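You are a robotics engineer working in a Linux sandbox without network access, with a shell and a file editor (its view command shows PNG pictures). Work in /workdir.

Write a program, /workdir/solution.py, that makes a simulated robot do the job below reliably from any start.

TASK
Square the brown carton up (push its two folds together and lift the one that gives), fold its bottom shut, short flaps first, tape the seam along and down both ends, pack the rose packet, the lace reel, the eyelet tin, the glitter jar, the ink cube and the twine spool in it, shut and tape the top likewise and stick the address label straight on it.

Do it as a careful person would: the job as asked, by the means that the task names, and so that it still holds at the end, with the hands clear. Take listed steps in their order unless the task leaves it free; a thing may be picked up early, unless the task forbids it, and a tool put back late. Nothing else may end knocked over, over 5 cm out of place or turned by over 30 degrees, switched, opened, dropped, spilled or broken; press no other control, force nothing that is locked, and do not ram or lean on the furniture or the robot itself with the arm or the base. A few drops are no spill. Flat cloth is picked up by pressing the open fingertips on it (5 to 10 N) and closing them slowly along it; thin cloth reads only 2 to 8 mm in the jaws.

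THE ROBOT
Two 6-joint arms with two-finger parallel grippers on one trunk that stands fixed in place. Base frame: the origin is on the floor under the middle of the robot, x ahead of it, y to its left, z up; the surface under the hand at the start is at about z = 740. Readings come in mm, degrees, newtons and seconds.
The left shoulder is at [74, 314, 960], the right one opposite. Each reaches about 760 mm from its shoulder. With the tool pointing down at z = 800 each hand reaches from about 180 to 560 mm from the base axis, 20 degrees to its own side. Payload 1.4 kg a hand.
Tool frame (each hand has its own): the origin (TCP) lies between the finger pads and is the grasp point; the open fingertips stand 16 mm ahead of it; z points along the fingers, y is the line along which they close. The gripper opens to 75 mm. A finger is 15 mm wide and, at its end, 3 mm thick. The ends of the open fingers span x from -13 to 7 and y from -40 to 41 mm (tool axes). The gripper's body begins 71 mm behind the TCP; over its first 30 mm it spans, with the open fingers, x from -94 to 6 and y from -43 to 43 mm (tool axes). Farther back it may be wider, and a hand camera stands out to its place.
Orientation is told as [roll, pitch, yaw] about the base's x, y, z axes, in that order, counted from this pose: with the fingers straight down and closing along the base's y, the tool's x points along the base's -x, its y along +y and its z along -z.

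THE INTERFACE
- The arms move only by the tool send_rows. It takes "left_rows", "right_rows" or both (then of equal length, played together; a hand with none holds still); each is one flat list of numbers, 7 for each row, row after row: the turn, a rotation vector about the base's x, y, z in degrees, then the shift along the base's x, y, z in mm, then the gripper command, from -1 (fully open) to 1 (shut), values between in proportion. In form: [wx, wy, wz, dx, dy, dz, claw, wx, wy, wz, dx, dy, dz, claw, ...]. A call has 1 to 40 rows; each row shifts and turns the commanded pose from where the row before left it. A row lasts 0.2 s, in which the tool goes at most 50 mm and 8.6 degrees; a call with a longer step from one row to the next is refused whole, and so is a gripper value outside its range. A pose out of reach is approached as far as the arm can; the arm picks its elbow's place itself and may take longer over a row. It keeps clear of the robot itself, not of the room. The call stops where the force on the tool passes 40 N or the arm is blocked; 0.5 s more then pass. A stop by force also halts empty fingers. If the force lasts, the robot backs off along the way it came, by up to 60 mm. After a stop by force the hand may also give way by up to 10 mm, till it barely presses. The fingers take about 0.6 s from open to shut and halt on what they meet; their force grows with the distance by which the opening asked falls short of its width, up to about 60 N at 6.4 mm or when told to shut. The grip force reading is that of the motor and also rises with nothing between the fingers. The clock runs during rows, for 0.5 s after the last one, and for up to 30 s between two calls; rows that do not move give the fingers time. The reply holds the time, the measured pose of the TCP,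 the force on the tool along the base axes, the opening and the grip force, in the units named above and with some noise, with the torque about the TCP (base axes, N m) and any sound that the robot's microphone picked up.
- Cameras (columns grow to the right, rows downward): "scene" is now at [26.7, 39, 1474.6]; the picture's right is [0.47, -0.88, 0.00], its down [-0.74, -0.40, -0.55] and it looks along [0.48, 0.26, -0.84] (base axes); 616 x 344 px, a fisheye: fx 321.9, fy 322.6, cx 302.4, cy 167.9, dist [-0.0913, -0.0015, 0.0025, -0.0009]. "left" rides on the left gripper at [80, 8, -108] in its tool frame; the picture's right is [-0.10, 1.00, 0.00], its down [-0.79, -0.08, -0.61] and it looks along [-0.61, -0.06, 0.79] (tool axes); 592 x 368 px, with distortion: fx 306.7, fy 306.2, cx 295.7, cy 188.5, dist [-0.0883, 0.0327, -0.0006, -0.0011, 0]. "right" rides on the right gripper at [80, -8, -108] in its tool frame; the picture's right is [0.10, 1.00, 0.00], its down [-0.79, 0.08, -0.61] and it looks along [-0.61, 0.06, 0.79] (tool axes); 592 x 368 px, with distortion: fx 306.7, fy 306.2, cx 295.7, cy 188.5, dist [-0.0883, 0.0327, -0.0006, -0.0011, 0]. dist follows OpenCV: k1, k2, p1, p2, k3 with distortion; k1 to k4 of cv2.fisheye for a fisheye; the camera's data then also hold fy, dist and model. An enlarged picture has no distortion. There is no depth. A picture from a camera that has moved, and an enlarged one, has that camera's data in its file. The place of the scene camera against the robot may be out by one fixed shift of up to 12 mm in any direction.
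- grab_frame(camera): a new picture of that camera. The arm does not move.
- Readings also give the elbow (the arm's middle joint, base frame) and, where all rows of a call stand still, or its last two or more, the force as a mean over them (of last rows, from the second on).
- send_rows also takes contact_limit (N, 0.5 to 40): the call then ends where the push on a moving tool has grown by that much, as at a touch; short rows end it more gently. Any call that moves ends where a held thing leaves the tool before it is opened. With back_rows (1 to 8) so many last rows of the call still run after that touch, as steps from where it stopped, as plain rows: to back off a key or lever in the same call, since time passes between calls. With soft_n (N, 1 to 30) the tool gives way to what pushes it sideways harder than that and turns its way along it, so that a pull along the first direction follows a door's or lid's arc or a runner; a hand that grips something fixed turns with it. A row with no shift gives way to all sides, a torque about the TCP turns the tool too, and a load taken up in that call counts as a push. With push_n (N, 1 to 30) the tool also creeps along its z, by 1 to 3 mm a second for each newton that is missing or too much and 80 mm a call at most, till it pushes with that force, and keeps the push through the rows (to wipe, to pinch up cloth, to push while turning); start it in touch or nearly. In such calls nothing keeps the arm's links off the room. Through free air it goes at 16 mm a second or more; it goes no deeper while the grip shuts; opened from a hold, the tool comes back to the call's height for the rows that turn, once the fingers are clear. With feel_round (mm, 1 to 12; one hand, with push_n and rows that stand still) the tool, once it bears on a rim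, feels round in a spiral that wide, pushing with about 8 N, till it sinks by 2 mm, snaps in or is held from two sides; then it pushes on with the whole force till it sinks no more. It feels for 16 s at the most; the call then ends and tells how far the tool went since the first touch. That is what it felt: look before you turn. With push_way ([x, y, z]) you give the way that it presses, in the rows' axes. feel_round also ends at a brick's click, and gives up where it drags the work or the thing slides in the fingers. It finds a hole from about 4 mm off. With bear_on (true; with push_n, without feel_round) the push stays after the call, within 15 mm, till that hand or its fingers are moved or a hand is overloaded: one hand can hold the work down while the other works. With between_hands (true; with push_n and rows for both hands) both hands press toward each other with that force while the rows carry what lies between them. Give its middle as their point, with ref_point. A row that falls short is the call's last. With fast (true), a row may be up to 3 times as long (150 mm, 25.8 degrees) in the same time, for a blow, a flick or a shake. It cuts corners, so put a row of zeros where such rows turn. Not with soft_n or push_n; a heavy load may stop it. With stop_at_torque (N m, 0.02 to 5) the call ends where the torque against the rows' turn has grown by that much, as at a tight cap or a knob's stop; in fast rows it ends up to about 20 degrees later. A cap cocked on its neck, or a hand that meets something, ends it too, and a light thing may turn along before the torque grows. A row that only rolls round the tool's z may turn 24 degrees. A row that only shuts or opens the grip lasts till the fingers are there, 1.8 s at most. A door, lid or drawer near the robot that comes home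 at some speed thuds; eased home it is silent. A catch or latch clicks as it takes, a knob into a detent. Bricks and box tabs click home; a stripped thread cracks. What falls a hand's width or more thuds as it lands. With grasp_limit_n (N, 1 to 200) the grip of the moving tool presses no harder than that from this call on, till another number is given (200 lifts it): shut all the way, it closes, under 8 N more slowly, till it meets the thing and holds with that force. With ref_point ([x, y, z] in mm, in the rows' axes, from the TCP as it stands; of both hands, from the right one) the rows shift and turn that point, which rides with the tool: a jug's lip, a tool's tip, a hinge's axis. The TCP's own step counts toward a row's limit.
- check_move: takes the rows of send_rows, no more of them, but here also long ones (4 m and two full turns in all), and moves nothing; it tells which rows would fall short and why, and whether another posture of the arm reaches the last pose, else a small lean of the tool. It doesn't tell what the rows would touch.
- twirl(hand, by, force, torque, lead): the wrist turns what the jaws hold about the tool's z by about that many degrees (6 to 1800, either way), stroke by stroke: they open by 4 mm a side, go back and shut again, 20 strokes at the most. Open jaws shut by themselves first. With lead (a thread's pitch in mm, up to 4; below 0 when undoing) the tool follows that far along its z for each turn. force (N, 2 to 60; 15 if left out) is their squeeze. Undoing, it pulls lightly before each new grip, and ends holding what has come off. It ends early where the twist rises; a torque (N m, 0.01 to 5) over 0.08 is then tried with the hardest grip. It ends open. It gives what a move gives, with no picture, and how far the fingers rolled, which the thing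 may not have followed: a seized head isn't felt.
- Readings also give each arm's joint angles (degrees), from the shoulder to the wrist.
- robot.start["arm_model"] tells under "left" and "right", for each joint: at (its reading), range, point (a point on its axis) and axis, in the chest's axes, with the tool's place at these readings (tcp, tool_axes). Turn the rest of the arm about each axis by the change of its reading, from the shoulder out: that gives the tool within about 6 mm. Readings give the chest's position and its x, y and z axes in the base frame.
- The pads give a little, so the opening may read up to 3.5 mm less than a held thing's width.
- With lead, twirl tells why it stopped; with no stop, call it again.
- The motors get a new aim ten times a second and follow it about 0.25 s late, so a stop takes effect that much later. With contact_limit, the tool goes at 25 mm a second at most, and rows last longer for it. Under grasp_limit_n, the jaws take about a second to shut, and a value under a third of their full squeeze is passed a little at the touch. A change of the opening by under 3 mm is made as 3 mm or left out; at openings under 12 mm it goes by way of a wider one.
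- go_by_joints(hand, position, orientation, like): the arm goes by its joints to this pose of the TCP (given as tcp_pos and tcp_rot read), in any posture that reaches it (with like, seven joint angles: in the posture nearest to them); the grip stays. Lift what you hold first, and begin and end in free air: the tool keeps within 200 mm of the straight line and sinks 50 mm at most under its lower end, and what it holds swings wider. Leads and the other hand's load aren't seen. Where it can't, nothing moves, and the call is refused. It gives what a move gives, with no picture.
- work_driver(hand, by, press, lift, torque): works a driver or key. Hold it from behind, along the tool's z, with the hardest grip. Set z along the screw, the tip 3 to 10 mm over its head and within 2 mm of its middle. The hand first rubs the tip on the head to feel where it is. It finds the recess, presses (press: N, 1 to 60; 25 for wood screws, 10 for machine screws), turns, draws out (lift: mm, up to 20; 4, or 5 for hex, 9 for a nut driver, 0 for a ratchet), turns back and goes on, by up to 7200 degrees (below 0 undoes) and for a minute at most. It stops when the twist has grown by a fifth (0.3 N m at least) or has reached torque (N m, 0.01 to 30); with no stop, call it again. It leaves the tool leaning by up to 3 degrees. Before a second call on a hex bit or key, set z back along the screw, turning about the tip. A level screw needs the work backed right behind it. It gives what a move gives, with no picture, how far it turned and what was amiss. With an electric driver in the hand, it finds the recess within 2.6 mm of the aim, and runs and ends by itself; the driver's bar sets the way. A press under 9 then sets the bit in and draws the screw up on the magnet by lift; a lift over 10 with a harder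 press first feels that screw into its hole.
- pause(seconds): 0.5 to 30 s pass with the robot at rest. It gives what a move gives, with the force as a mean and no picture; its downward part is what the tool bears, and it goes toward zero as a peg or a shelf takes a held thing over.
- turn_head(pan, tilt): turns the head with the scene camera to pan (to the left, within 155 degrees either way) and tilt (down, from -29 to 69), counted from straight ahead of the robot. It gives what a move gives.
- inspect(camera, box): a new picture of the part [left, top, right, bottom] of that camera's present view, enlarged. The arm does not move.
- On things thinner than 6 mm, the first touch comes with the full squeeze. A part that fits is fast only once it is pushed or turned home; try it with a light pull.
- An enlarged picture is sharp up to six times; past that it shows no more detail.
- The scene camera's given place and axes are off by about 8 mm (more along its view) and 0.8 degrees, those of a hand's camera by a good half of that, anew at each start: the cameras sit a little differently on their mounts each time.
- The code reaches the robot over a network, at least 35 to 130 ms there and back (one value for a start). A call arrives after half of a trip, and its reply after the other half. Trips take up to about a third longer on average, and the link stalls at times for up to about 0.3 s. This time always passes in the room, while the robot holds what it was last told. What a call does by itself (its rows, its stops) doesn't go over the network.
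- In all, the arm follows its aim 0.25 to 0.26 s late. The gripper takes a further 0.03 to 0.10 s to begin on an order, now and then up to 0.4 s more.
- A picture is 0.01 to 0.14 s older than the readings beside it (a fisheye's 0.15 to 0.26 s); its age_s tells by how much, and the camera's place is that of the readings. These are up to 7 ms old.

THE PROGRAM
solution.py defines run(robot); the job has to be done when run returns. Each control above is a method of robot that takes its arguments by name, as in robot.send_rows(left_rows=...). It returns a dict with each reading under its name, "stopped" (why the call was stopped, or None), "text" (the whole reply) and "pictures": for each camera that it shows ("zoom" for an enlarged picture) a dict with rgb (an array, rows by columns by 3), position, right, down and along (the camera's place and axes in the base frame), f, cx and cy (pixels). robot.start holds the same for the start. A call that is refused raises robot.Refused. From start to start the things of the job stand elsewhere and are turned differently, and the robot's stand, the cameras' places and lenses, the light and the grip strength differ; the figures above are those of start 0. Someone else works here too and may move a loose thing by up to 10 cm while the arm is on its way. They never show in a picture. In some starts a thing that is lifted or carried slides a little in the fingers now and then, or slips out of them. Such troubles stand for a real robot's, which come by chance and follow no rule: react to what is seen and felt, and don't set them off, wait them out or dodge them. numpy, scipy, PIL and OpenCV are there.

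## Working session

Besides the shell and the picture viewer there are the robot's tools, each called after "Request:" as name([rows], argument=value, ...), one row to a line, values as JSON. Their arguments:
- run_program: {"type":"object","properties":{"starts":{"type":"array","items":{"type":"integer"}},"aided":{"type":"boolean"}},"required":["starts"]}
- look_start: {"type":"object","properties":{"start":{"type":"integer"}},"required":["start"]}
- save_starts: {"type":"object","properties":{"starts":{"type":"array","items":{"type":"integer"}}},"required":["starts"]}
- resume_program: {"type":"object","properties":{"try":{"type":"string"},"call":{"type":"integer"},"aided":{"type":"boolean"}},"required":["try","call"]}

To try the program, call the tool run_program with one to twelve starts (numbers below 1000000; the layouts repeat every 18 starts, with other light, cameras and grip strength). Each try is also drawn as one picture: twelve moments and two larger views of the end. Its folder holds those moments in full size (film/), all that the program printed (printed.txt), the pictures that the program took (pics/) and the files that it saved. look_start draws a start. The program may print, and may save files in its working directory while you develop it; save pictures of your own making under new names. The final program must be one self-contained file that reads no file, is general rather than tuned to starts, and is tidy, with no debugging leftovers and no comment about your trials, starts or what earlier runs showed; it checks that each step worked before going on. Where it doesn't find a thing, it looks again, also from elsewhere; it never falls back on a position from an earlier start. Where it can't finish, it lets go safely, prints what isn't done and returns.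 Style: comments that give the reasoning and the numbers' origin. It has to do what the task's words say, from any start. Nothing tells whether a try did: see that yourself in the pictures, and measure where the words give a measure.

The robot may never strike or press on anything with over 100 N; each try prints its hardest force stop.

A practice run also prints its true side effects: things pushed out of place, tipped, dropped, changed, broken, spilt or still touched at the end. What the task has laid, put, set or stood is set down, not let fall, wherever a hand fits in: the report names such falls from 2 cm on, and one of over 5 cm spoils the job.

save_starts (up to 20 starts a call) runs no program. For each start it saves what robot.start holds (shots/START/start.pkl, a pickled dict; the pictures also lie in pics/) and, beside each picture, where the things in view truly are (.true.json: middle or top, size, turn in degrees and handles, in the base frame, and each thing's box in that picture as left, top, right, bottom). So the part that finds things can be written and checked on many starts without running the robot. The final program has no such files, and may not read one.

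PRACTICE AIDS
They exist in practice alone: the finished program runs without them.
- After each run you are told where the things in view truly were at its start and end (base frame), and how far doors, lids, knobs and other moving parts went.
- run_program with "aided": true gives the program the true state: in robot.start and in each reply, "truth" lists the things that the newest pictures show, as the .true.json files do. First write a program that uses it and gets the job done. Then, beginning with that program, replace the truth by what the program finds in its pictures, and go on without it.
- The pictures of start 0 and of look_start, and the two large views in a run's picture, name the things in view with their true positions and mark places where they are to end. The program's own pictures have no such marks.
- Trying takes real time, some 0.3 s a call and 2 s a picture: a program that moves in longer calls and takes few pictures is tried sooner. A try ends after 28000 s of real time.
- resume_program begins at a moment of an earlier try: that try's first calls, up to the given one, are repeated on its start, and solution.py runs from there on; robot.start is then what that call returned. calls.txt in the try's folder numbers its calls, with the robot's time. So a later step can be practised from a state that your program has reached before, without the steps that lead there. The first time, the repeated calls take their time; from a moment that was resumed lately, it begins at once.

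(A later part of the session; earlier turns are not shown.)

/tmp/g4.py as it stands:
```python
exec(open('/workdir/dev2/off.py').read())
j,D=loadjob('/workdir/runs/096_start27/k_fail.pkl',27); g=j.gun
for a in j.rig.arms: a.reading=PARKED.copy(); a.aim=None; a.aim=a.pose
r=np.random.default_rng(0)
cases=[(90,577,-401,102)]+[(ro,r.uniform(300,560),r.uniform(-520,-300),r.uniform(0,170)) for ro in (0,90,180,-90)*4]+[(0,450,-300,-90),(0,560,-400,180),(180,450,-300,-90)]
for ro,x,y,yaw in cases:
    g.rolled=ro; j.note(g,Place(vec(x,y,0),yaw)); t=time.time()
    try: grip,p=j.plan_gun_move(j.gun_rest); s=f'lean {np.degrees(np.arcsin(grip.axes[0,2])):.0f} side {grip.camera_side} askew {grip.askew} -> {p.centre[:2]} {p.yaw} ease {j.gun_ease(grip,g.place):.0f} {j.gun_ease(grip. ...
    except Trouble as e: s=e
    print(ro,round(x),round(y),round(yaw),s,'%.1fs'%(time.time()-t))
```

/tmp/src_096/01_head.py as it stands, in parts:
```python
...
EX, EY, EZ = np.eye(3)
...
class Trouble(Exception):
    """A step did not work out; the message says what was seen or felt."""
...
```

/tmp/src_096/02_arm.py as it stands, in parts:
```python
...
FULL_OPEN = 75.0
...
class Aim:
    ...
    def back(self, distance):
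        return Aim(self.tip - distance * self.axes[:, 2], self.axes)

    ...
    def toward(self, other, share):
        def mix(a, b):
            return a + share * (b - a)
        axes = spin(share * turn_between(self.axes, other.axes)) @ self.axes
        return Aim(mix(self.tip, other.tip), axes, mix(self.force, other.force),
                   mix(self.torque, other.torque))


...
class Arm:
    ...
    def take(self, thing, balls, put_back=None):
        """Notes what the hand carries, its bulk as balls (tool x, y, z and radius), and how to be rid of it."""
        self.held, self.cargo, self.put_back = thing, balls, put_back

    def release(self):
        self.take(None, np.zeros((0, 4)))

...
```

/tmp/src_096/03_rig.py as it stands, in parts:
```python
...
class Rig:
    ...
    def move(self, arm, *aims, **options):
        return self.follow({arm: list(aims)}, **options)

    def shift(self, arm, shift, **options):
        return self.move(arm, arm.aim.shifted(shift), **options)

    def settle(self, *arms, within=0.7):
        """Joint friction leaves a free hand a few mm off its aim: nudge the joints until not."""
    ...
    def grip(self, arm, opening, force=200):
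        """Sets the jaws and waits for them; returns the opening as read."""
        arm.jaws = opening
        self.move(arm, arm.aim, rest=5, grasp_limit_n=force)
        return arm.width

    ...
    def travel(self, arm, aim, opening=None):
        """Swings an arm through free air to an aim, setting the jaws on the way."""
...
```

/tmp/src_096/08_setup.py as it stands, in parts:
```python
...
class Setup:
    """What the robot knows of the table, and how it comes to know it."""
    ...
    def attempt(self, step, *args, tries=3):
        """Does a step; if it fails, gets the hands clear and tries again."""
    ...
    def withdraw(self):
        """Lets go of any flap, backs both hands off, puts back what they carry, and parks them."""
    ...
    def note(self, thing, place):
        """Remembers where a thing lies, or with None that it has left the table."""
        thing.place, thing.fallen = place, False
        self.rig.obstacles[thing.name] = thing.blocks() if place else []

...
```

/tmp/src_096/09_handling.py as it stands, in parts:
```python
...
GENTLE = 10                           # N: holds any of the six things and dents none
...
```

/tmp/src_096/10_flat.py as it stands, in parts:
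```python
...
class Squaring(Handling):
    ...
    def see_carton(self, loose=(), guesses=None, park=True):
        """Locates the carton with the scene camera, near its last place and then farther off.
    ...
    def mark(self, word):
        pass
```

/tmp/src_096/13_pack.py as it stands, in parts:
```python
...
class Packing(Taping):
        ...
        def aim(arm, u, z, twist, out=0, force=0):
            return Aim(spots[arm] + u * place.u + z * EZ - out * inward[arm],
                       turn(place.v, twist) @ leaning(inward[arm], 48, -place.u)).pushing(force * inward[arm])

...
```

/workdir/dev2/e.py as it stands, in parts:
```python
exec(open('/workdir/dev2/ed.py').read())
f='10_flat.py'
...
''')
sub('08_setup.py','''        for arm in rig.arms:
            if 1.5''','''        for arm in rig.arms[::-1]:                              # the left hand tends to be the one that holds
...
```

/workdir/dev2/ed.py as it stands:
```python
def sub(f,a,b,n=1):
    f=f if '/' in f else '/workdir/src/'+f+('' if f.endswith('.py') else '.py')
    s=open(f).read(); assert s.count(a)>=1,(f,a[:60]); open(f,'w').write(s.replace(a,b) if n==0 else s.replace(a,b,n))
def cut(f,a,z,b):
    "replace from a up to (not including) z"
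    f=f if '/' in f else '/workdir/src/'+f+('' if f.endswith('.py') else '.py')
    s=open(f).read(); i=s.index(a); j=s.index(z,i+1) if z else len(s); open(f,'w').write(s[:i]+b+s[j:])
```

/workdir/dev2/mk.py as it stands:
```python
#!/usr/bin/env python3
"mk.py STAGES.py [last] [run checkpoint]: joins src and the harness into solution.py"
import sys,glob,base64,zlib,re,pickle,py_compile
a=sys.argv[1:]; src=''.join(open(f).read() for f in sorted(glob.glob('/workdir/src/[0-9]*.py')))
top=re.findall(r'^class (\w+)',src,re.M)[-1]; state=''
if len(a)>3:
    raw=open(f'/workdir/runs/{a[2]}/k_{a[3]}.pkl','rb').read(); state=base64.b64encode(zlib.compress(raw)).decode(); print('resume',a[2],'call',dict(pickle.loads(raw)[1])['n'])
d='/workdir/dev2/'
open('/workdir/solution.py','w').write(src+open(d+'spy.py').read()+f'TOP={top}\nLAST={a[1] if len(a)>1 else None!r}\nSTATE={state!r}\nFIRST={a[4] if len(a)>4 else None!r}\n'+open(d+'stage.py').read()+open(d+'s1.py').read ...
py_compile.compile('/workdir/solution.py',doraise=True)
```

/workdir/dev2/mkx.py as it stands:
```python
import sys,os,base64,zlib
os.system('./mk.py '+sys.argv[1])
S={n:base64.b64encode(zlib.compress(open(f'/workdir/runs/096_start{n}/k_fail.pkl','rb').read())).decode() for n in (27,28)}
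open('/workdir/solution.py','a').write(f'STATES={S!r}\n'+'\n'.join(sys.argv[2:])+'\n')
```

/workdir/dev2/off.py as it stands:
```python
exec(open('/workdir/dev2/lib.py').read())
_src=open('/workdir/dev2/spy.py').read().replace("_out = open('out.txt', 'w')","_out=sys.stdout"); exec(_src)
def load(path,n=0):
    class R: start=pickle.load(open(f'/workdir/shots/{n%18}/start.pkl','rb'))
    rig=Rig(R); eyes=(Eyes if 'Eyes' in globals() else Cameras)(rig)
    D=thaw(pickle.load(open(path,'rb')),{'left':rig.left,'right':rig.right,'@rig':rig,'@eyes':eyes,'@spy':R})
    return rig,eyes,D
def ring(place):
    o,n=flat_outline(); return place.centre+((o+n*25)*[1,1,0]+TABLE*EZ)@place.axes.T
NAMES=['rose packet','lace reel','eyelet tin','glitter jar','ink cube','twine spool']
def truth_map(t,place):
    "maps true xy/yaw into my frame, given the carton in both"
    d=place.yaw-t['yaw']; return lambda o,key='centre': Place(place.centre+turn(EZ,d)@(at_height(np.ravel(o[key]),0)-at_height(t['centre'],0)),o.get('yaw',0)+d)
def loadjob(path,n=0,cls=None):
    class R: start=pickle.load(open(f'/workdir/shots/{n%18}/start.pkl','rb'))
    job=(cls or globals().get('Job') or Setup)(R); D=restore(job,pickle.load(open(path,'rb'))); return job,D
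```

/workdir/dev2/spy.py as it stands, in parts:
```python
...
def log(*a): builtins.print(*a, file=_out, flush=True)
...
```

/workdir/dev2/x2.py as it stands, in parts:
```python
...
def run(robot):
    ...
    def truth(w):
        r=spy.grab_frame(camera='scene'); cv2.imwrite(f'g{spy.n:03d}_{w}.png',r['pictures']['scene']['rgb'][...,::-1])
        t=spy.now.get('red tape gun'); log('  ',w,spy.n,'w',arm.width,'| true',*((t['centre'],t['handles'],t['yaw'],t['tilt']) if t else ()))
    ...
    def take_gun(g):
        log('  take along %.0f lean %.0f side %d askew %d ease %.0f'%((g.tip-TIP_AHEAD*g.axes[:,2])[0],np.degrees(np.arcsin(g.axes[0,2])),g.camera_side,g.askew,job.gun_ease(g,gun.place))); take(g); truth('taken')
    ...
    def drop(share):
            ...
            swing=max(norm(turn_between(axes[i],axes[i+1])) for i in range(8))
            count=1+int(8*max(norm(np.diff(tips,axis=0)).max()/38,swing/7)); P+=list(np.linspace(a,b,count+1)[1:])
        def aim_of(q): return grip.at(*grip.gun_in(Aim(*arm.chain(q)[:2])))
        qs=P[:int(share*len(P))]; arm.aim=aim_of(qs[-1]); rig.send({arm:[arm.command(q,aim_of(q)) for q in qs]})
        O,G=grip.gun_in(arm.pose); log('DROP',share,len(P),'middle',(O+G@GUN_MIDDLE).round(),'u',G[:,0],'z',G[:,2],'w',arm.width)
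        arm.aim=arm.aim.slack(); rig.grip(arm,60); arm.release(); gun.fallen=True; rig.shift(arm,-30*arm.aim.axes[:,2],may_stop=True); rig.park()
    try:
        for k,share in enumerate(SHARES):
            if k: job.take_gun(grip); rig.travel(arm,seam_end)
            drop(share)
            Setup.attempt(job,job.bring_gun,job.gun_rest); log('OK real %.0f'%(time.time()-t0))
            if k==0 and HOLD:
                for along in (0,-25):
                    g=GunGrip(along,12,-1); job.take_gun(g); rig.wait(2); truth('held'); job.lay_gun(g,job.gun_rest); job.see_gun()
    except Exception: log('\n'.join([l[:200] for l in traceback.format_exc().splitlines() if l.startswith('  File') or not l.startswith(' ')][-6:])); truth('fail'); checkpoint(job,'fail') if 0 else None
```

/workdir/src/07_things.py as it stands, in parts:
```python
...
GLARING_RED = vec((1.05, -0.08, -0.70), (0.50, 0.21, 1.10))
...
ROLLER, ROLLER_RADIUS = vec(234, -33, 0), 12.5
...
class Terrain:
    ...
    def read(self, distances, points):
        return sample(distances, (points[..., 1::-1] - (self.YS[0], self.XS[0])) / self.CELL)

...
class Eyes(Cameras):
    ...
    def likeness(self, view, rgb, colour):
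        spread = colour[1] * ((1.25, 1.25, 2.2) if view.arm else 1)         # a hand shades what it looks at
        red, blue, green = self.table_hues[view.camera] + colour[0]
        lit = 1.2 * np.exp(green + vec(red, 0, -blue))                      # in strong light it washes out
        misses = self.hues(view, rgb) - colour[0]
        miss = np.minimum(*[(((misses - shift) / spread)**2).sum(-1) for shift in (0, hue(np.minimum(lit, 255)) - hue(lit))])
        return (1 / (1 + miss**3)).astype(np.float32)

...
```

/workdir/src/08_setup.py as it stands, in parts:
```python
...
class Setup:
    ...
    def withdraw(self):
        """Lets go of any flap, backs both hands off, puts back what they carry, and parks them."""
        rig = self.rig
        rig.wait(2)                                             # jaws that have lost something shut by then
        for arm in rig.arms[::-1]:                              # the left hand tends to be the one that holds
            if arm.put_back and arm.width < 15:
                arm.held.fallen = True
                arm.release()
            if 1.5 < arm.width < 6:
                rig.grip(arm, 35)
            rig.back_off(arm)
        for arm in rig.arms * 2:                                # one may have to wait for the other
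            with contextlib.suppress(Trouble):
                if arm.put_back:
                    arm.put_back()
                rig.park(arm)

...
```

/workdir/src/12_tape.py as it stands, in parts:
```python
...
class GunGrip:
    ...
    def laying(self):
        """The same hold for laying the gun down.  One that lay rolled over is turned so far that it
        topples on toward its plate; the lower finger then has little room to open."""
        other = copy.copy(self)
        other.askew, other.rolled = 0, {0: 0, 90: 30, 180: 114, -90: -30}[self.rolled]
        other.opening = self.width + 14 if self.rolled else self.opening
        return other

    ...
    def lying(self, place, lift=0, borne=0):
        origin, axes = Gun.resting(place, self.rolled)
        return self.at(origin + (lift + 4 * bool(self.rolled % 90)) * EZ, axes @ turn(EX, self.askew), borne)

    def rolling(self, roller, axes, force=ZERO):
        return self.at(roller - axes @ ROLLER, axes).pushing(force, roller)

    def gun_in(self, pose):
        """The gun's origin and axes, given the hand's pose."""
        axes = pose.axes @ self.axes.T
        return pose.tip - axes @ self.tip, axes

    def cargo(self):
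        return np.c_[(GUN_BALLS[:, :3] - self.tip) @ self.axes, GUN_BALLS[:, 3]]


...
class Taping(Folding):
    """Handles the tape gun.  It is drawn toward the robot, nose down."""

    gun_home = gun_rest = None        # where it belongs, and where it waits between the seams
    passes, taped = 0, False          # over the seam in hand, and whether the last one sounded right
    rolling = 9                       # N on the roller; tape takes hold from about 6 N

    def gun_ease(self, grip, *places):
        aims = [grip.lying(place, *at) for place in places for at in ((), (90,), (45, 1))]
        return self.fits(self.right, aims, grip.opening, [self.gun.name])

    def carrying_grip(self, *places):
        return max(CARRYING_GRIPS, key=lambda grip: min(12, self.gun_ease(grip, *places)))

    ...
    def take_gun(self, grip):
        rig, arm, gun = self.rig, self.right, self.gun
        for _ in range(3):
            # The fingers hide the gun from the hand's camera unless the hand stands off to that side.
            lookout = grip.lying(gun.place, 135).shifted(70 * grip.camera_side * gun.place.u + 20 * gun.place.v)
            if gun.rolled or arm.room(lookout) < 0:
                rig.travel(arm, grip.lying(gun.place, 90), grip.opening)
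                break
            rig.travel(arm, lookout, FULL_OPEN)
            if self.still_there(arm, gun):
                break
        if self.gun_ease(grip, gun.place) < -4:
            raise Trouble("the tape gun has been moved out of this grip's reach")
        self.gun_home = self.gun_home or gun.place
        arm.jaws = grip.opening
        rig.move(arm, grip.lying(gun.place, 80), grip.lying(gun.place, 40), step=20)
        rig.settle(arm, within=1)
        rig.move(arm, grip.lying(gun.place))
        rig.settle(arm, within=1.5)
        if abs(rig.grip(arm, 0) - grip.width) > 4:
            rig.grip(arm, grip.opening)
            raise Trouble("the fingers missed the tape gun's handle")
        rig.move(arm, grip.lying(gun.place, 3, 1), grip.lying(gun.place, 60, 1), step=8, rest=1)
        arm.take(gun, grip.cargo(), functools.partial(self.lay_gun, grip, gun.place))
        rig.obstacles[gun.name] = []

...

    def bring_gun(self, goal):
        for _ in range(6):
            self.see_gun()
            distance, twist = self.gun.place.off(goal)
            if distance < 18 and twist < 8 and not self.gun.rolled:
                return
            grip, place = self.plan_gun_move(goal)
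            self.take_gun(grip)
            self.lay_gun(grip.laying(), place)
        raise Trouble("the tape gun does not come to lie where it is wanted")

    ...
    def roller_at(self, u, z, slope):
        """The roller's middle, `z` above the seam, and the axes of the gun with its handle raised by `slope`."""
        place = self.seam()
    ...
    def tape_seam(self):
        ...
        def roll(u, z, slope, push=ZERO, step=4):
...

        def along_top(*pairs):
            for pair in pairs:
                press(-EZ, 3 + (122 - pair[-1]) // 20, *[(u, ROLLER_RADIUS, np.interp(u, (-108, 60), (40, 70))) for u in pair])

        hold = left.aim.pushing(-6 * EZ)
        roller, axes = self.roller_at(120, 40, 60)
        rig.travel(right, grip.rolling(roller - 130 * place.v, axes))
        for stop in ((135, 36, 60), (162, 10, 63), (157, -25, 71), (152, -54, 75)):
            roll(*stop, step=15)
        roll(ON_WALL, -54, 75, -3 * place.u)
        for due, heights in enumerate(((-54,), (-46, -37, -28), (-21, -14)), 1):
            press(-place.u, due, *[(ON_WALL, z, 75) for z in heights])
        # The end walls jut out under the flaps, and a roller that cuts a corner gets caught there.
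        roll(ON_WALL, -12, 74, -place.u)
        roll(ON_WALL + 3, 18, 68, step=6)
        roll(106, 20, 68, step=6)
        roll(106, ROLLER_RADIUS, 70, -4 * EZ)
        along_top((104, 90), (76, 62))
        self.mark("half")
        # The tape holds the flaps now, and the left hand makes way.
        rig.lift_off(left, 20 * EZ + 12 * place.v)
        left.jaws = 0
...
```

View /tmp/a.png

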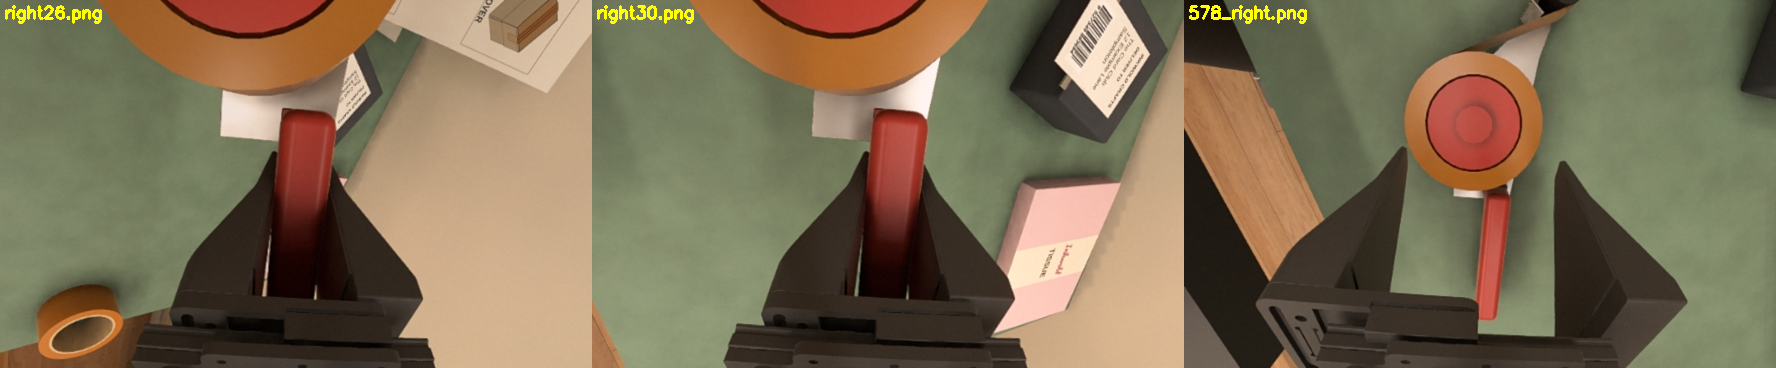

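```bash
cd /workdir; cat src/04_view.py; sed -n 1,95p src/06_eyes.py
```

```text
# ------------------------------------------------------------------------------- pictures

def sample(image, pixels):
    flat = np.clip(pixels.reshape(-1, 2), -9999, 9999).astype(np.float32)
    padded = np.resize(flat, (1 + len(flat) // 1000, 1000, 2))       # remap wants a small grid
    values = cv2.remap(image, padded, None, cv2.INTER_LINEAR, borderMode=cv2.BORDER_REPLICATE)
    return values.reshape(-1, *image.shape[2:])[:len(flat)].reshape(pixels.shape[:-1] + image.shape[2:])


def hue(rgb):
    """Logarithms of red to green and of green to blue, which shade leaves alone, and of green."""
    logs = np.log(rgb.astype(np.float32) + 4)
    return np.concatenate([logs[..., :2] - logs[..., 1:], logs[..., 1:2]], -1)


def fit(residuals, values, spreads, scale, start=None, rounds=3):
    """Robust Gauss-Newton.  Values are drawn to `start` (or zero) as their spreads allow."""
    start = np.zeros(len(values)) if start is None else start
    for _ in range(rounds):
        r = residuals(values)
        slopes = np.array([(residuals(values + 1e-3 * nudge) - r) / 1e-3
                           for nudge in np.diag(spreads)]).T
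        weights = 1 / (1 + (r / scale)**2)**2 / scale**2
        values = values - spreads * np.linalg.solve(
            slopes.T @ (slopes * weights[:, None]) + np.eye(len(values)),
            slopes.T @ (weights * r) + (values - start) / spreads)
    return values


class View:
    """A picture with its camera's lens and pose (axes: right, down, along)."""

    def __init__(self, picture):
        self.rgb = np.asarray(picture["rgb"])
        self.position = vec(*picture["position"])
        u, _, v = np.linalg.svd(np.c_[picture["right"], picture["down"], picture["along"]])
        self.axes = u @ v
        self.focal = vec(picture["f"], picture.get("fy", picture["f"]))
        self.middle = vec(picture["cx"], picture["cy"])
        self.fisheye = picture.get("model") == "fisheye"
        self.bends = np.array(picture.get("dist", [0] * 5), float)
        self.size = vec(*self.rgb.shape[1::-1])

    def moved(self, rotation, shift):
        """The same picture after the camera's pose has been put through a rigid motion."""
        view = copy.copy(self)
        view.position, view.axes = rotation @ self.position + shift, rotation @ self.axes
        return view

    def nudged(self, values):
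        """The same picture with the camera shifted, and turned where it stands."""
        view = copy.copy(self)
        view.position, view.axes = self.position + values[:3], spin(values[3:]) @ self.axes
        return view

    def pixels(self, points):
        local = (points - self.position) @ self.axes
        depth = np.maximum(local[..., 2], 0.4 * norm(local))   # keeps far-out points off the picture
        x, y, k = local[..., 0] / depth, local[..., 1] / depth, self.bends
        r2 = x * x + y * y
        if self.fisheye:
            t = np.arctan(np.sqrt(r2))
            gain = t * np.polyval([k[3], k[2], k[1], k[0], 1], t * t) / (np.sqrt(r2) + 1e-12)
            x, y = x * gain, y * gain
        else:
            gain = np.polyval([k[4], k[1], k[0], 1], r2)
            x, y = (x * gain + 2 * k[2] * x * y + k[3] * (r2 + 2 * x * x),
                    y * gain + 2 * k[3] * x * y + k[2] * (r2 + 2 * y * y))
        return np.stack([x, y], -1) * self.focal + self.middle

    def rays(self, pixels):
        points = ((np.asarray(pixels, float) - self.middle) / self.focal).reshape(-1, 1, 2)
        if self.fisheye:
            points = cv2.fisheye.undistortPoints(points, np.eye(3), self.bends)
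        elif self.bends.any():
            points = cv2.undistortPointsIter(points, np.eye(3), self.bends, None, None, (3, 20, 1e-7))
        return unit(np.c_[points.reshape(-1, 2), np.ones(len(points))] @ self.axes.T)

    def shows(self, points, border=5):
        pixels = self.pixels(points)
        ahead = unit(points - self.position) @ self.axes[:, 2] > 0.45
        return ahead & ((pixels > border) & (pixels < self.size - 1 - border)).all(-1)


# -------------------------------------------------------------------------------- cameras

HEAD = dict(pan=-4, tilt=60)          # the fisheye then takes in the whole table
CARTON_TINT = vec(0.39, 0.17)         # of the board, less that of the table in the same picture
TIP_CORNERS = vec((5.7, -39.6, 0), (5.7, 39.6, 0))     # of the open fingers, on the camera's side


def flat_outline(eye=vec(0, 0, 5000)):
    """Points (u, v, z) round the flat carton as seen from `eye`, and their outward normals."""
    fold = WIDTH - LENGTH / 2                           # where the two upper walls meet
    far, long, short = LENGTH / 2 + WIDTH, LONG_WALL / 2 + FLAP, SHORT_WALL / 2 + FLAP
    low, high = TABLE + 2 * BOARD, TABLE + 13.5         # the layers gape by 2 degrees
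    left, right = -LENGTH / 2 + FLAP_SLIT, far - FLAP_SLIT
    lines = [((-LENGTH / 2, -42, low), (-LENGTH / 2, 42, low), -EX), ((far, -45, high), (far, 45, high), EX)]
    for s in (-1, 1):
        lines += [((fold + 8, s * long, high), (right - 5, s * long, high), s * EY),
                  ((right, s * 58, high), (right, s * (long - 5), high), EX),
                  ((left, s * 55, low), (left, s * (short - 5), low), -EX),
                  ((left, s * short, low), (fold - 8, s * short, high), s * EY)]
    points, normals = [], []
    for a, b, normal in lines:
        for point in np.linspace(a, b, int(norm(vec(*a) - b) / 8))[1:]:
            # On the left half the long flap below sticks out, unless the short one hides it.
            below = vec(point[0], normal[1] * long, TABLE + BOARD)
            spread = [(p - eye) @ normal / (eye[2] - p[2]) for p in (point, below)]
            points.append(below if normal[1] and point[0] < fold and spread[1] > spread[0] else point)
            normals.append(normal)
    return np.array(points), np.array(normals)


def outline_misses(view, place, edges):
    """Pixels by which the model's outline misses the edges that were found."""
    outline, found, across = edges
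    return ((view.pixels(place.centre + outline @ place.axes.T) - found) * across).sum(1)


def across_edges(view, points, tangents, normals):
    """Where model edge points fall in a picture, and the outward direction there."""
    pixels = view.pixels(points)
    along = unit(view.pixels(points + tangents) - pixels + 1e-9)
    across = along[:, ::-1] * vec(-1, 1)
    outward = ((view.pixels(points + normals) - pixels) * across).sum(1)
    return pixels, across * np.where(outward < 0, -1, 1)[:, None]


def profiles(image, pixels, across, steps):
    """The image along short lines across edges, each the mean of three such lines."""
    lines = pixels[:, None] + steps[:, None] * across[:, None]
    along = (across[:, ::-1] * vec(-1, 1))[:, None]
    return sum(sample(image, lines + k * along) for k in (-1.5, 0, 1.5)) / 3


def steepest(slopes, steps, reach):
    """Offset and height of the highest peak of each row, favouring those near the middle."""
    best = np.clip(np.argmax(slopes * np.exp(-(steps / reach)**2 / 2), 1), 1, len(steps) - 2)
    a, b, c = (slopes[np.arange(len(best)), best + k] for k in (-1, 0, 1))
    part = np.clip((a - c) / (2 * np.minimum(a - 2 * b + c, -1e-6)), -1, 1)
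    return steps[best] + part * (steps[1] - steps[0]), b


class Cameras:
    """Takes pictures and puts them in their true places; finds those places to begin with."""

    def __init__(self, rig):
        self.rig = rig
        self.errors = {name: np.zeros(6) for name in ("scene", "left", "right")}   # shift, turn
        self.table_hues = {}
        self.latest = {}              # each camera's last whole picture, for aiming zooms

    def take(self, arm=None, around=None):
        """A picture from the scene camera or a hand's, enlarged round some points if given."""
        name, robot = arm.name if arm else "scene", self.rig.robot
        if around is None or arm or name not in self.latest:
            self.latest[name] = self.register(robot.grab_frame(camera=name)["pictures"][name], arm)
        whole = self.corrected(self.latest[name])
        if around is None:
            return whole
        pixels = whole.pixels(np.array(around))
        low = np.clip(pixels.min(0), 0, whole.size - 30)
        high = np.clip(pixels.max(0), low + 29, whole.size - 1)
        box = [int(side) for side in (*low, *high)]
        return self.corrected(self.register(robot.inspect(camera=name, box=box)["pictures"]["zoom"], arm))

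    def register(self, picture, arm):
        view = View(picture)
        view.camera, view.arm = arm.name if arm else "scene", arm
        view.as_read = view.position, view.axes
        if arm:
            view.reading, view.load = arm.reading, arm.load
            view.tool = arm.chain(arm.reading, as_read=True)[:2]
        return view

    def corrected(self, view):
```

```bash
cd /workdir/dev2; grep -n "\.take(\|\.held\|put_back\|\.release()" ../src/1[0-5]*.py | grep -v "eyes.take"; python3 - <<'EOF'
exec(open('/workdir/dev2/ed.py').read())
f='12_tape'
sub(f,'''        """The same hold for laying the gun down.  One that lay rolled over is turned so far that it
        topples on toward its plate; the lower finger then has little room to open."""''','''        """The same hold for laying the gun down.  One that lay rolled over is turned so far that it
        topples onto its plate, or from its back onto its reel; the lower finger has little room then."""''')
sub(f,'180: 114,','180: -103,')
cut(f,'''        if abs(rig.grip(arm, 0) - grip.width) > 4:''','''    def bring_gun(''','''        if grip.askew:                                          # the jaws roll it straight, and that lifts it
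            rig.grip(arm, 0, GENTLE)
            rig.shift(arm, 12 * EZ, step=4)
        if abs(rig.grip(arm, 0) - grip.width) > 4:
            raise Trouble("the fingers missed the tape gun's handle")
        self.gun_as_taken = self.gun_in_hand()
        rig.move(arm, arm.aim.toward(grip.lying(gun.place, 3, 1), 1), grip.lying(gun.place, 60, 1), step=8, rest=1)
        arm.take(gun, grip.cargo(), functools.partial(self.lay_gun, grip, gun.place))
        rig.obstacles[gun.name] = []

    def gun_in_hand(self):
        """The red of the reel and the handle's end in the hand's picture; it changes if the gun slides."""
        view = self.eyes.take(self.right)
        return self.eyes.likeness(view, view.rgb[:150], GLARING_RED) > 0.5

    def lay_gun(self, grip, place):
        rig, arm = self.rig, self.right
        rig.travel(arm, grip.lying(place, 60, 1))
        rig.move(arm, grip.lying(place, 30, 1))
        rig.settle(arm, within=1.5)
        # It meets the table early if it has slid in the fingers.
        rig.move(arm, grip.lying(place, 0, 1), grip.lying(place), step=4, may_stop=True, contact_limit=20)
        rig.grip(arm, grip.opening)
        arm.release()
        self.gun.rolled = grip.rolled
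        self.note(self.gun, place)
        if grip.rolled % 90:
            rig.move(arm, arm.aim.back(55), may_stop=True)
        rig.shift(arm, 90 * EZ, step=20, may_stop=True)

''')
sub(f,'''        rig.move(arm, arm.aim.toward(grip.lying(gun.place, 3, 1), 1), grip.lying(gun.place, 60, 1), step=8, rest=1)
''','''        rig.move(arm, grip.lying(gun.place, 15 if grip.askew else 3, 1), grip.lying(gun.place, 60, 1), step=8, rest=1)
''')
sub(f,'''        for stop in ((135, 36, 60), (162, 10, 63), (157, -25, 71), (152, -54, 75)):
            roll(*stop, step=15)
''','''        for stop in ((135, 36, 60), (162, 10, 63), (157, -25, 71), (152, -54, 75)):
            roll(*stop, step=15)
        self.score = (self.gun_in_hand() ^ self.gun_as_taken).sum() / self.gun_as_taken.sum()
        self.mark("slid%.2f" % self.score)
        if self.score > 0.5:
            raise Trouble("the tape gun has slid in the fingers")
''')
sub(f,'''    gun_home = gun_rest = None        # where it belongs, and where it waits between the seams
''','''    gun_home = gun_rest = None        # where it belongs, and where it waits between the seams
    gun_as_taken = None
''')
EOF
python3 /tmp/g4.py; cat ../src/11_fold.py
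```

```text
../src/12_tape.py:154:        arm.take(gun, grip.cargo(), functools.partial(self.lay_gun, grip, gun.place))
../src/12_tape.py:164:        arm.release()
../src/13_pack.py:133:        arm.release()
../src/14_label.py:29:        arm.take(self.label, vec((0, 0, 35, 42), (0, 20, 80, 45)))
../src/14_label.py:32:            arm.release()
../src/14_label.py:47:        arm.release()
../src/14_label.py:60:            if not arm.held or arm.width < 0.2:
90 577 -401 102 lean 0 side 1 askew -12 -> [ 365. -500.] 65.0 ease 4 1 room 66 0.4s
0 466 -461 7 lean 25 side -1 askew 0 -> [ 325. -440.] 65.0 ease 25 25 room 17 0.0s
90 304 -341 155 lean 0 side 1 askew 0 -> [ 365. -500.] 65.0 ease 13 1 room 66 0.2s
180 458 -360 92 lean 12 side -1 askew 0 -> [ 365. -420.] -35.0 ease 22 1 room 44 0.6s
-90 543 -341 0 lean 38 side -1 askew 0 -> [ 330. -460.] 5.0 ease 6 1 room 61 0.3s
0 523 -513 124 lean -12 side 1 askew 0 -> [ 330. -460.] 65.0 ease 16 23 room 38 0.1s
90 346 -330 92 lean 38 side -1 askew 0 -> [ 365. -460.] 65.0 ease 2 1 room 48 0.3s
180 378 -427 5 lean 12 side -1 askew 0 -> [ 365. -420.] -35.0 ease 23 1 room 44 0.4s
-90 332 -372 110 lean 38 side 1 askew -24 -> [ 295. -380.] 25.0 ease -1 3 room 37 0.2s
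0 460 -436 170 lean 12 side 1 askew 0 -> [ 330. -460.] 65.0 ease -0 21 room 38 0.1s
90 555 -369 111 lean -12 side 1 askew -24 -> [ 365. -500.] 65.0 ease -2 2 room 66 0.3s
180 479 -434 23 lean 12 side -1 askew 0 -> [ 365. -420.] -35.0 ease 23 1 room 44 0.4s
-90 488 -404 53 lean 38 side -1 askew 0 -> [ 330. -460.] 5.0 ease 17 5 room 61 0.3s
0 426 -324 159 lean 12 side 1 askew 0 -> [ 330. -460.] 65.0 ease 12 21 room 38 0.1s
90 393 -394 55 lean 38 side -1 askew 0 -> [ 365. -460.] 65.0 ease 20 1 room 48 0.3s
180 455 -446 67 lean 12 side -1 askew 0 -> [ 365. -420.] -35.0 ease 23 1 room 44 0.6s
-90 531 -470 106 lean -25 side 1 askew 0 -> [ 400. -540.] 125.0 ease 3 0 room 36 0.4s
0 450 -300 -90 lean 25 side -1 askew 0 -> [ 325. -440.] 65.0 ease 25 25 room 17 0.0s
0 560 -400 180 lean -12 side 1 askew 0 -> [ 330. -460.] 65.0 ease -0 23 room 38 0.2s
180 450 -300 -90 lean 12 side -1 askew 0 -> [ 365. -420.] -35.0 ease 23 1 room 44 0.7s


# ------------------------------------------------------------- standing up, folding flaps

PINCH = 20                            # N on the board


class Folding(Squaring):
    """Stands the carton up, turns it and folds its upper flaps.

    A hand can only push a flap sideways, for the far flap is out of reach from behind.  So the
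    short flaps are folded with the carton crosswise, and the long ones after a quarter turn.
    """

    def pinch(self, aim, depth):
        """Takes a flap with the left hand."""
        rig, arm = self.rig, self.left
        rig.travel(arm, aim.back(depth), 48)
        rig.move(arm, aim.back(depth / 2))
        rig.settle(arm, within=1.5)
        rig.move(arm, aim)
        if not 1.5 < rig.grip(arm, 0, PINCH) < 6:
            self.unpinch(-depth * aim.axes[:, 2])
            raise Trouble("the fingers missed the carton's flap")

    def unpinch(self, retreat):
        self.rig.grip(self.left, 45)
        self.rig.shift(self.left, retreat)

    def stand_up(self):
        """Lifts the lying tube by its upper bottom flap and sets it on end, bottom up."""
        place, corner = self.carton.place, self.carton.corner
        middle = place(WIDTH / 2 * cos(corner), 0, TABLE + BOARD + WIDTH / 2)
        tip = place(20 + WIDTH * cos(corner), -110, TABLE + WIDTH * sin(corner) + 1.5 * BOARD)
        flat = tool_axes(place.v * cos(50) + place.u * sin(50), -place.u)      # in the flap's plane

        def carrying(tipped, share, lift):
            rotation = turn(EZ, share * (-90 - place.yaw)) @ turn(-place.u, tipped)
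            height = TABLE + (LONG_WALL / 2 + FLAP) * sin(tipped) + (WIDTH / 2 + BOARD) * cos(tipped) + lift
            centre = at_height(middle + share * (self.work - middle), height)
            return Aim(centre + rotation @ (tip - middle), rotation @ flat).pushing(1.1 * EZ, centre)

        # The hand cannot lie level here, so it bends the flap up till the tube follows.
        self.pinch(Aim(tip, turn(-place.u, 18) @ flat), 52)
        self.mark("pinched")
        stages = ((14, 0, 6), (25, 0.3, 15), (45, 0.7, 22), (65, 1, 22), (85, 1, 20), (90, 1, 15))
        self.rig.move(self.left, *[carrying(*stage) for stage in stages], step=12)
        self.rig.move(self.left, carrying(90, 1, 1).slack(), step=4)
        self.unpinch(42 * EZ + 50 * EY)
        self.note_carton(Carton(Place(self.work, -90), corner=corner))
        self.see_carton(["corner"])

    def erect(self):
        if self.carton.corner > 7:                              # not the first go
            place = self.carton.place if self.carton.lying else self.flat_place
            self.see_carton(["corner"], [Carton(Place(self.work, -90))]
                            + [Carton(place, lying=True, corner=corner) for corner in (3, 20, 40, 65, 90)])
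        if self.carton.lying and self.carton.corner < 82:
            self.square_up()
        if self.carton.lying:
            self.stand_up()

    def on_flap(self, outward, hinge, radius, angle, lean, camera_side, force, away=0):
        """A shut hand on a flap that is folded in by `angle`, `radius` from its hinge."""
        along, normal = EZ * cos(angle) - outward * sin(angle), outward * cos(angle) + EZ * sin(angle)
        tip = hinge + radius * along + (4 + away) * normal
        return Aim(tip, leaning(-outward, lean, camera_side)).pushing(-force * normal)

    def on_shorts(self, angles, away=0):
        carton, paths = self.carton, {}
        for arm in self.rig.arms:
            outward = carton.place.u * arm.side * np.sign(carton.place.u[1])
            hinge = carton.place(0, 0, carton.middle + SHORT_WALL / 2) + outward * (LENGTH + BOARD) / 2
            # The hand rights itself to stay off the rim, but leans enough to clear the other hand.
            paths[arm] = [self.on_flap(outward, hinge, 62, angle, np.interp(angle, (0, 90, 130, 150, 170), (55, 35, 30, 22, 12)),
                                       outward, 0 if away else np.interp(angle, (0, 60), (0, 3.5)),
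                                       away + np.interp(angle, (100, 140), (0, 3))) for angle in angles]
        return paths

    def fold_shorts(self, deepest):
        """A crease keeps about 0.6 of the angle it was held at, so the flaps go far into the box."""
        rig = self.rig
        self.see_carton()
        for arm, (aim,) in self.on_shorts([0], 40).items():
            rig.travel(arm, aim, 0)
        rig.follow(self.on_shorts([0, 15, 30, 45, 60, 75, 90, 105, 120, 135, 147, deepest]), step=7)
        rig.wait(10)
        self.mark("shorts")
        rig.follow(self.on_shorts([147, 135, 120, 105, 90]), step=10)
        rig.follow(self.on_shorts([80, 60], 25), step=12)
        self.note_carton(self.carton.but(short=(92, 92)))

    def bring(self, yaw, centre, lift):
        """Takes the standing carton to a place, crosswise (yaw 90) or lengthwise (180).

        It is held by the long flap that is on the far side in the one, on the left in the other.
        """
        end = Place(centre, yaw)

        def holding(share, up):
            place = Place(start.centre + share * (end.centre - start.centre), start.yaw + share * (end.yaw - start.yaw))
            return Aim(place(20, -(WIDTH + BOARD) / 2, self.carton.rim + FLAP - 24 + up), leaning(-place.u, 50))

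        for _ in range(3):
            seen = self.see_carton().place
            start = Place(seen.centre, 135 + wrap(seen.yaw - 135, 180))
            distance, twist = start.off(end)
            if distance < 14 and twist < 6:
                return
            self.pinch(holding(0, 0), 75)
            self.rig.move(self.left, *[holding(share, lift) for share in np.linspace(0, 1, 7)], step=12)
            self.rig.move(self.left, holding(1, 0), step=4)
            self.unpinch(42 * EZ + 50 * end.u)
            self.note_carton(self.carton.but(place=Place(end.centre, seen.yaw + end.yaw - start.yaw)))
        raise Trouble("the carton does not stay where it is put")

    def seam(self):
        """The carton's place with u pointing away from the robot."""
        return Place(self.carton.place.centre, wrap(self.carton.place.yaw, 180))

    def on_longs(self, arms, angles, away=0):
        place, paths = self.seam(), {}
        for arm in arms:
            outward = place.v * arm.side
            hinge = place(0, arm.side * (WIDTH + BOARD) / 2, self.carton.rim)
            paths[arm] = [self.on_flap(outward, hinge, 55, angle, np.interp(angle, (0, 90), (55, 40)), -place.u,
                                       0 if away else np.interp(angle, (0, 60, 80, 90), (0, 4, 6, 10)), away) for angle in angles]
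        return paths

    def fold_longs(self, *arms, start=0):
        """Takes the long flaps on these hands' sides down, and keeps them down."""
        for arm, (aim,) in self.on_longs(arms, [start], 40).items():
            self.rig.travel(arm, aim, 0)
        self.rig.follow(self.on_longs(arms, [angle for angle in (0, 15, 30, 45, 60, 70, 80, 90) if angle >= start]), step=6, rest=2)
        self.mark("longs")

    def see_longs(self):
        """How far the long flap on each hand's side is folded: not yet, sprung back, or taped."""
        carton = self.carton.but(place=self.seam())
        pairs = [*itertools.product((0, 52), repeat=2), (90, 90)]
        return dict(zip((self.right, self.left), self.see_carton(["long"], [carton.but(long=pair) for pair in pairs]).long))

    def crease_longs(self):
        """Folds both long flaps and lets them spring back, for only a look tells whether they went
        down: one that jams on a short flap just pushes the carton aside."""
        self.fold_longs(*self.rig.arms)
        self.rig.wait(3)
        self.rig.follow(self.on_longs(self.rig.arms, [75, 60, 45]))
        self.rig.follow(self.on_longs(self.rig.arms, [40], 35))

    def astride(self, across, above, force=0):
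        """The left hand with one open finger on each long flap, near the robot's end of the seam."""
        return self.pressing(self.seam(), (-77, across + 5, self.carton.top - 2 + above), -35, 35).pushing(-force * EZ)

    def hold_shut(self, folded):
        """Ends with the left hand holding both long flaps down.  The one that is folded farther goes
        first; it keeps the short flaps out of the other's way."""
        rig, left, right = self.rig, self.left, self.right
        for arm in sorted(rig.arms, key=lambda arm: -folded[arm]):
            self.fold_longs(arm, start=45 if folded[arm] > 30 else 0)
        rig.move(left, *self.on_longs([left], [75, 60])[left], *self.on_longs([left], [50], 35)[left], step=10)
        left.jaws = FULL_OPEN
        rig.move(left, self.astride(8, 80), step=20)
        rig.move(left, self.astride(8, 35), self.astride(0, 1), self.astride(0, 0, 14), step=5, rest=1)
        self.mark("astride")
        if left.lag[2] > 6 and norm(left.lag) > 13:             # on shut flaps it rests at most 5 mm high
            raise Trouble("the long flaps do not go down")
        self.note_carton(self.carton.but(long=(90, 90)))
        rig.move(right, right.aim.slack().shifted(25 * EZ - 10 * self.seam().v), step=6)
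        rig.shift(right, 40 * EZ - 120 * self.seam().v, step=25)

    def slide_to(self, goal):
        """Puts the carton lengthwise again once its long flaps are folded and offer no hold."""
        place, hold = self.seam(), ((0, 5, self.carton.top), -35, 35)
        self.rig.travel(self.left, self.pressing(place, *hold).shifted(85 * EZ), FULL_OPEN)
        self.drag(self.left, place, goal, hold, 12)
        self.note_carton(self.carton.but(place=goal))
        self.see_longs()
```

```bash
cd /workdir/dev2; python3 - <<'EOF'
exec(open('/workdir/dev2/ed.py').read())
sub('08_setup','''            if 1.5 < arm.width < 6:
                rig.grip(arm, 35)
''','''            if not arm.put_back and arm.width > arm.jaws + 1.5:
                rig.grip(arm, min(arm.width + 32, FULL_OPEN))
''')
sub('08_setup','Lets go of any flap, backs','Lets go of what they grip, backs')
sub('/workdir/dev2/x2.py','''            if k: job.take_gun(grip); rig.travel(arm,seam_end)
            drop(share)
            Setup.attempt(job,job.bring_gun,job.gun_rest); log('OK real %.0f'%(time.time()-t0))''','''            def go():
                if k:
                    job.take_gun(grip); rig.travel(arm,grip.rolling(*job.roller_at(152,-54,75))) if 0 else rig.travel(arm,seam_end)
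                    now=job.gun_in_hand(); O,G=grip.gun_in(arm.pose); log('  slid %.2f'%((now^job.gun_as_taken).sum()/job.gun_as_taken.sum()),job.gun_as_taken.sum(),now.sum(),'model',O.round(),(O+G@ROLLER).round()); truth('seam')
                drop(share)
            try: go()
            except Trouble as e: log('SLIP',e); job.withdraw()
            job.see_carton(); Setup.attempt(job,job.bring_gun,job.gun_rest,tries=5); log('OK real %.0f'%(time.time()-t0))''')
EOF
python3 mkx.py x2.py "SHARES=(0.62,0.75,0.68,0.8,0.72)" HOLD=0
```

```text
(no output)
```

Request:
resume_program(try="096_start28", call=402, aided=true)

```text
start 28: the program ran to its end; ended at 1291 s after 285 calls; force stops 0; side effects: none; picture: runs/101_start28/film.png
truly, at the start (base frame, mm): brown carton middle [432.0, -135.0, 742.0], turned -111.0 degrees; rose packet middle [452.0, 77.0, 757.0], turned -31.0 degrees; brown carton inside top [391.0, -119.0, 828.0], turned -111.0 degrees; lace reel middle [282.0, 84.0, 753.0], turned 2.0 degrees; eyelet tin middle [553.0, 292.0, 753.0], turned 52.0 degrees; glitter jar middle [267.0, 237.0, 759.0], turned -160.0 degrees; ink cube middle [574.0, 18.0, 752.0], turned 120.0 degrees; twine spool middle [547.0, 154.0, 759.0], turned -22.0 degrees; address label middle [695.0, -306.0, 815.0], turned -117.0 degrees; second stapler arm middle [416.0, 335.0, 781.0], turned to -0.0 degrees (shut 0.0, open 9.0); brown carton front bottom flap middle [345.0, -102.0, 742.0], turned to 0.0 degrees (shut 90.0, open 0.0); brown carton left bottom flap middle [361.0, -70.0, 749.0], turned to 0.0 degrees (shut 90.0, open 0.0); brown carton back bottom flap middle [284.0, -260.0, 752.0], turned to 0.0 degrees (shut 90.0, open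 0.0); brown carton left wall middle [445.0, -103.0, 749.0], turned to 2.0 degrees (shut 90.0, open 0.0); brown carton back wall middle [371.0, -294.0, 752.0], turned to 178.0 degrees (shut 90.0, open 0.0); stapler middle [415.0, 335.0, 756.0], turned -5.0 degrees
truly, at the end (base frame, mm): brown carton middle [392.0, 7.0, 876.0], turned 1.0 degrees; rose packet middle [378.0, 259.0, 757.0], turned -7.0 degrees; brown carton inside top [391.0, 94.0, 921.0], turned 1.0 degrees; lace reel middle [312.0, 222.0, 753.0], turned 15.0 degrees; eyelet tin middle [553.0, 292.0, 753.0], turned 52.0 degrees; glitter jar middle [266.0, 238.0, 759.0], turned -160.0 degrees; ink cube middle [285.0, 333.0, 752.0], turned 129.0 degrees; twine spool middle [473.0, 256.0, 759.0], turned -12.0 degrees; address label middle [695.0, -306.0, 815.0], turned -117.0 degrees; red tape gun middle [392.0, -346.0, 769.0], turned 67.0 degrees; parcel tape roll middle [435.0, -740.0, 764.0], turned -90.0 degrees; second stapler arm middle [416.0, 335.0, 781.0], turned to -0.0 degrees (shut 0.0, open 9.0)
truly, parts that move: second stapler arm turns from 0 (shut) to 9 (open) degrees: -0 at the start, -0 to -0 on the way, -0 at the end; brown carton front bottom flap turns from 90 (shut) to 0 (open) degrees: 0 at the start, 0 to 90.4 on the way, 90.4 at the end; brown carton left bottom flap turns from 90 (shut) to 0 (open) degrees: 0 at the start, 0 to 97.5 on the way, 97.1 at the end; brown carton back bottom flap turns from 90 (shut) to 0 (open) degrees: 0 at the start, 0 to 90.5 on the way, 90.5 at the end; brown carton left wall turns from 90 (shut) to 0 (open) degrees: 2 at the start, 2 to 87.8 on the way, 87.8 at the end; brown carton back wall turns from 90 (shut) to 0 (open) degrees: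 178 at the start, 92.2 to 178 on the way, 92.2 at the end; brown carton back top flap turns from 90 (shut) to 0 (open) degrees: 1.4 at the start, 1.4 to 2 on the way, 2 at the end; brown carton left top flap turns from 90 (shut) to 0 (open) degrees: 1.2 at the start, 1.2 to 1.2 on the way, 1.2 at the end
```

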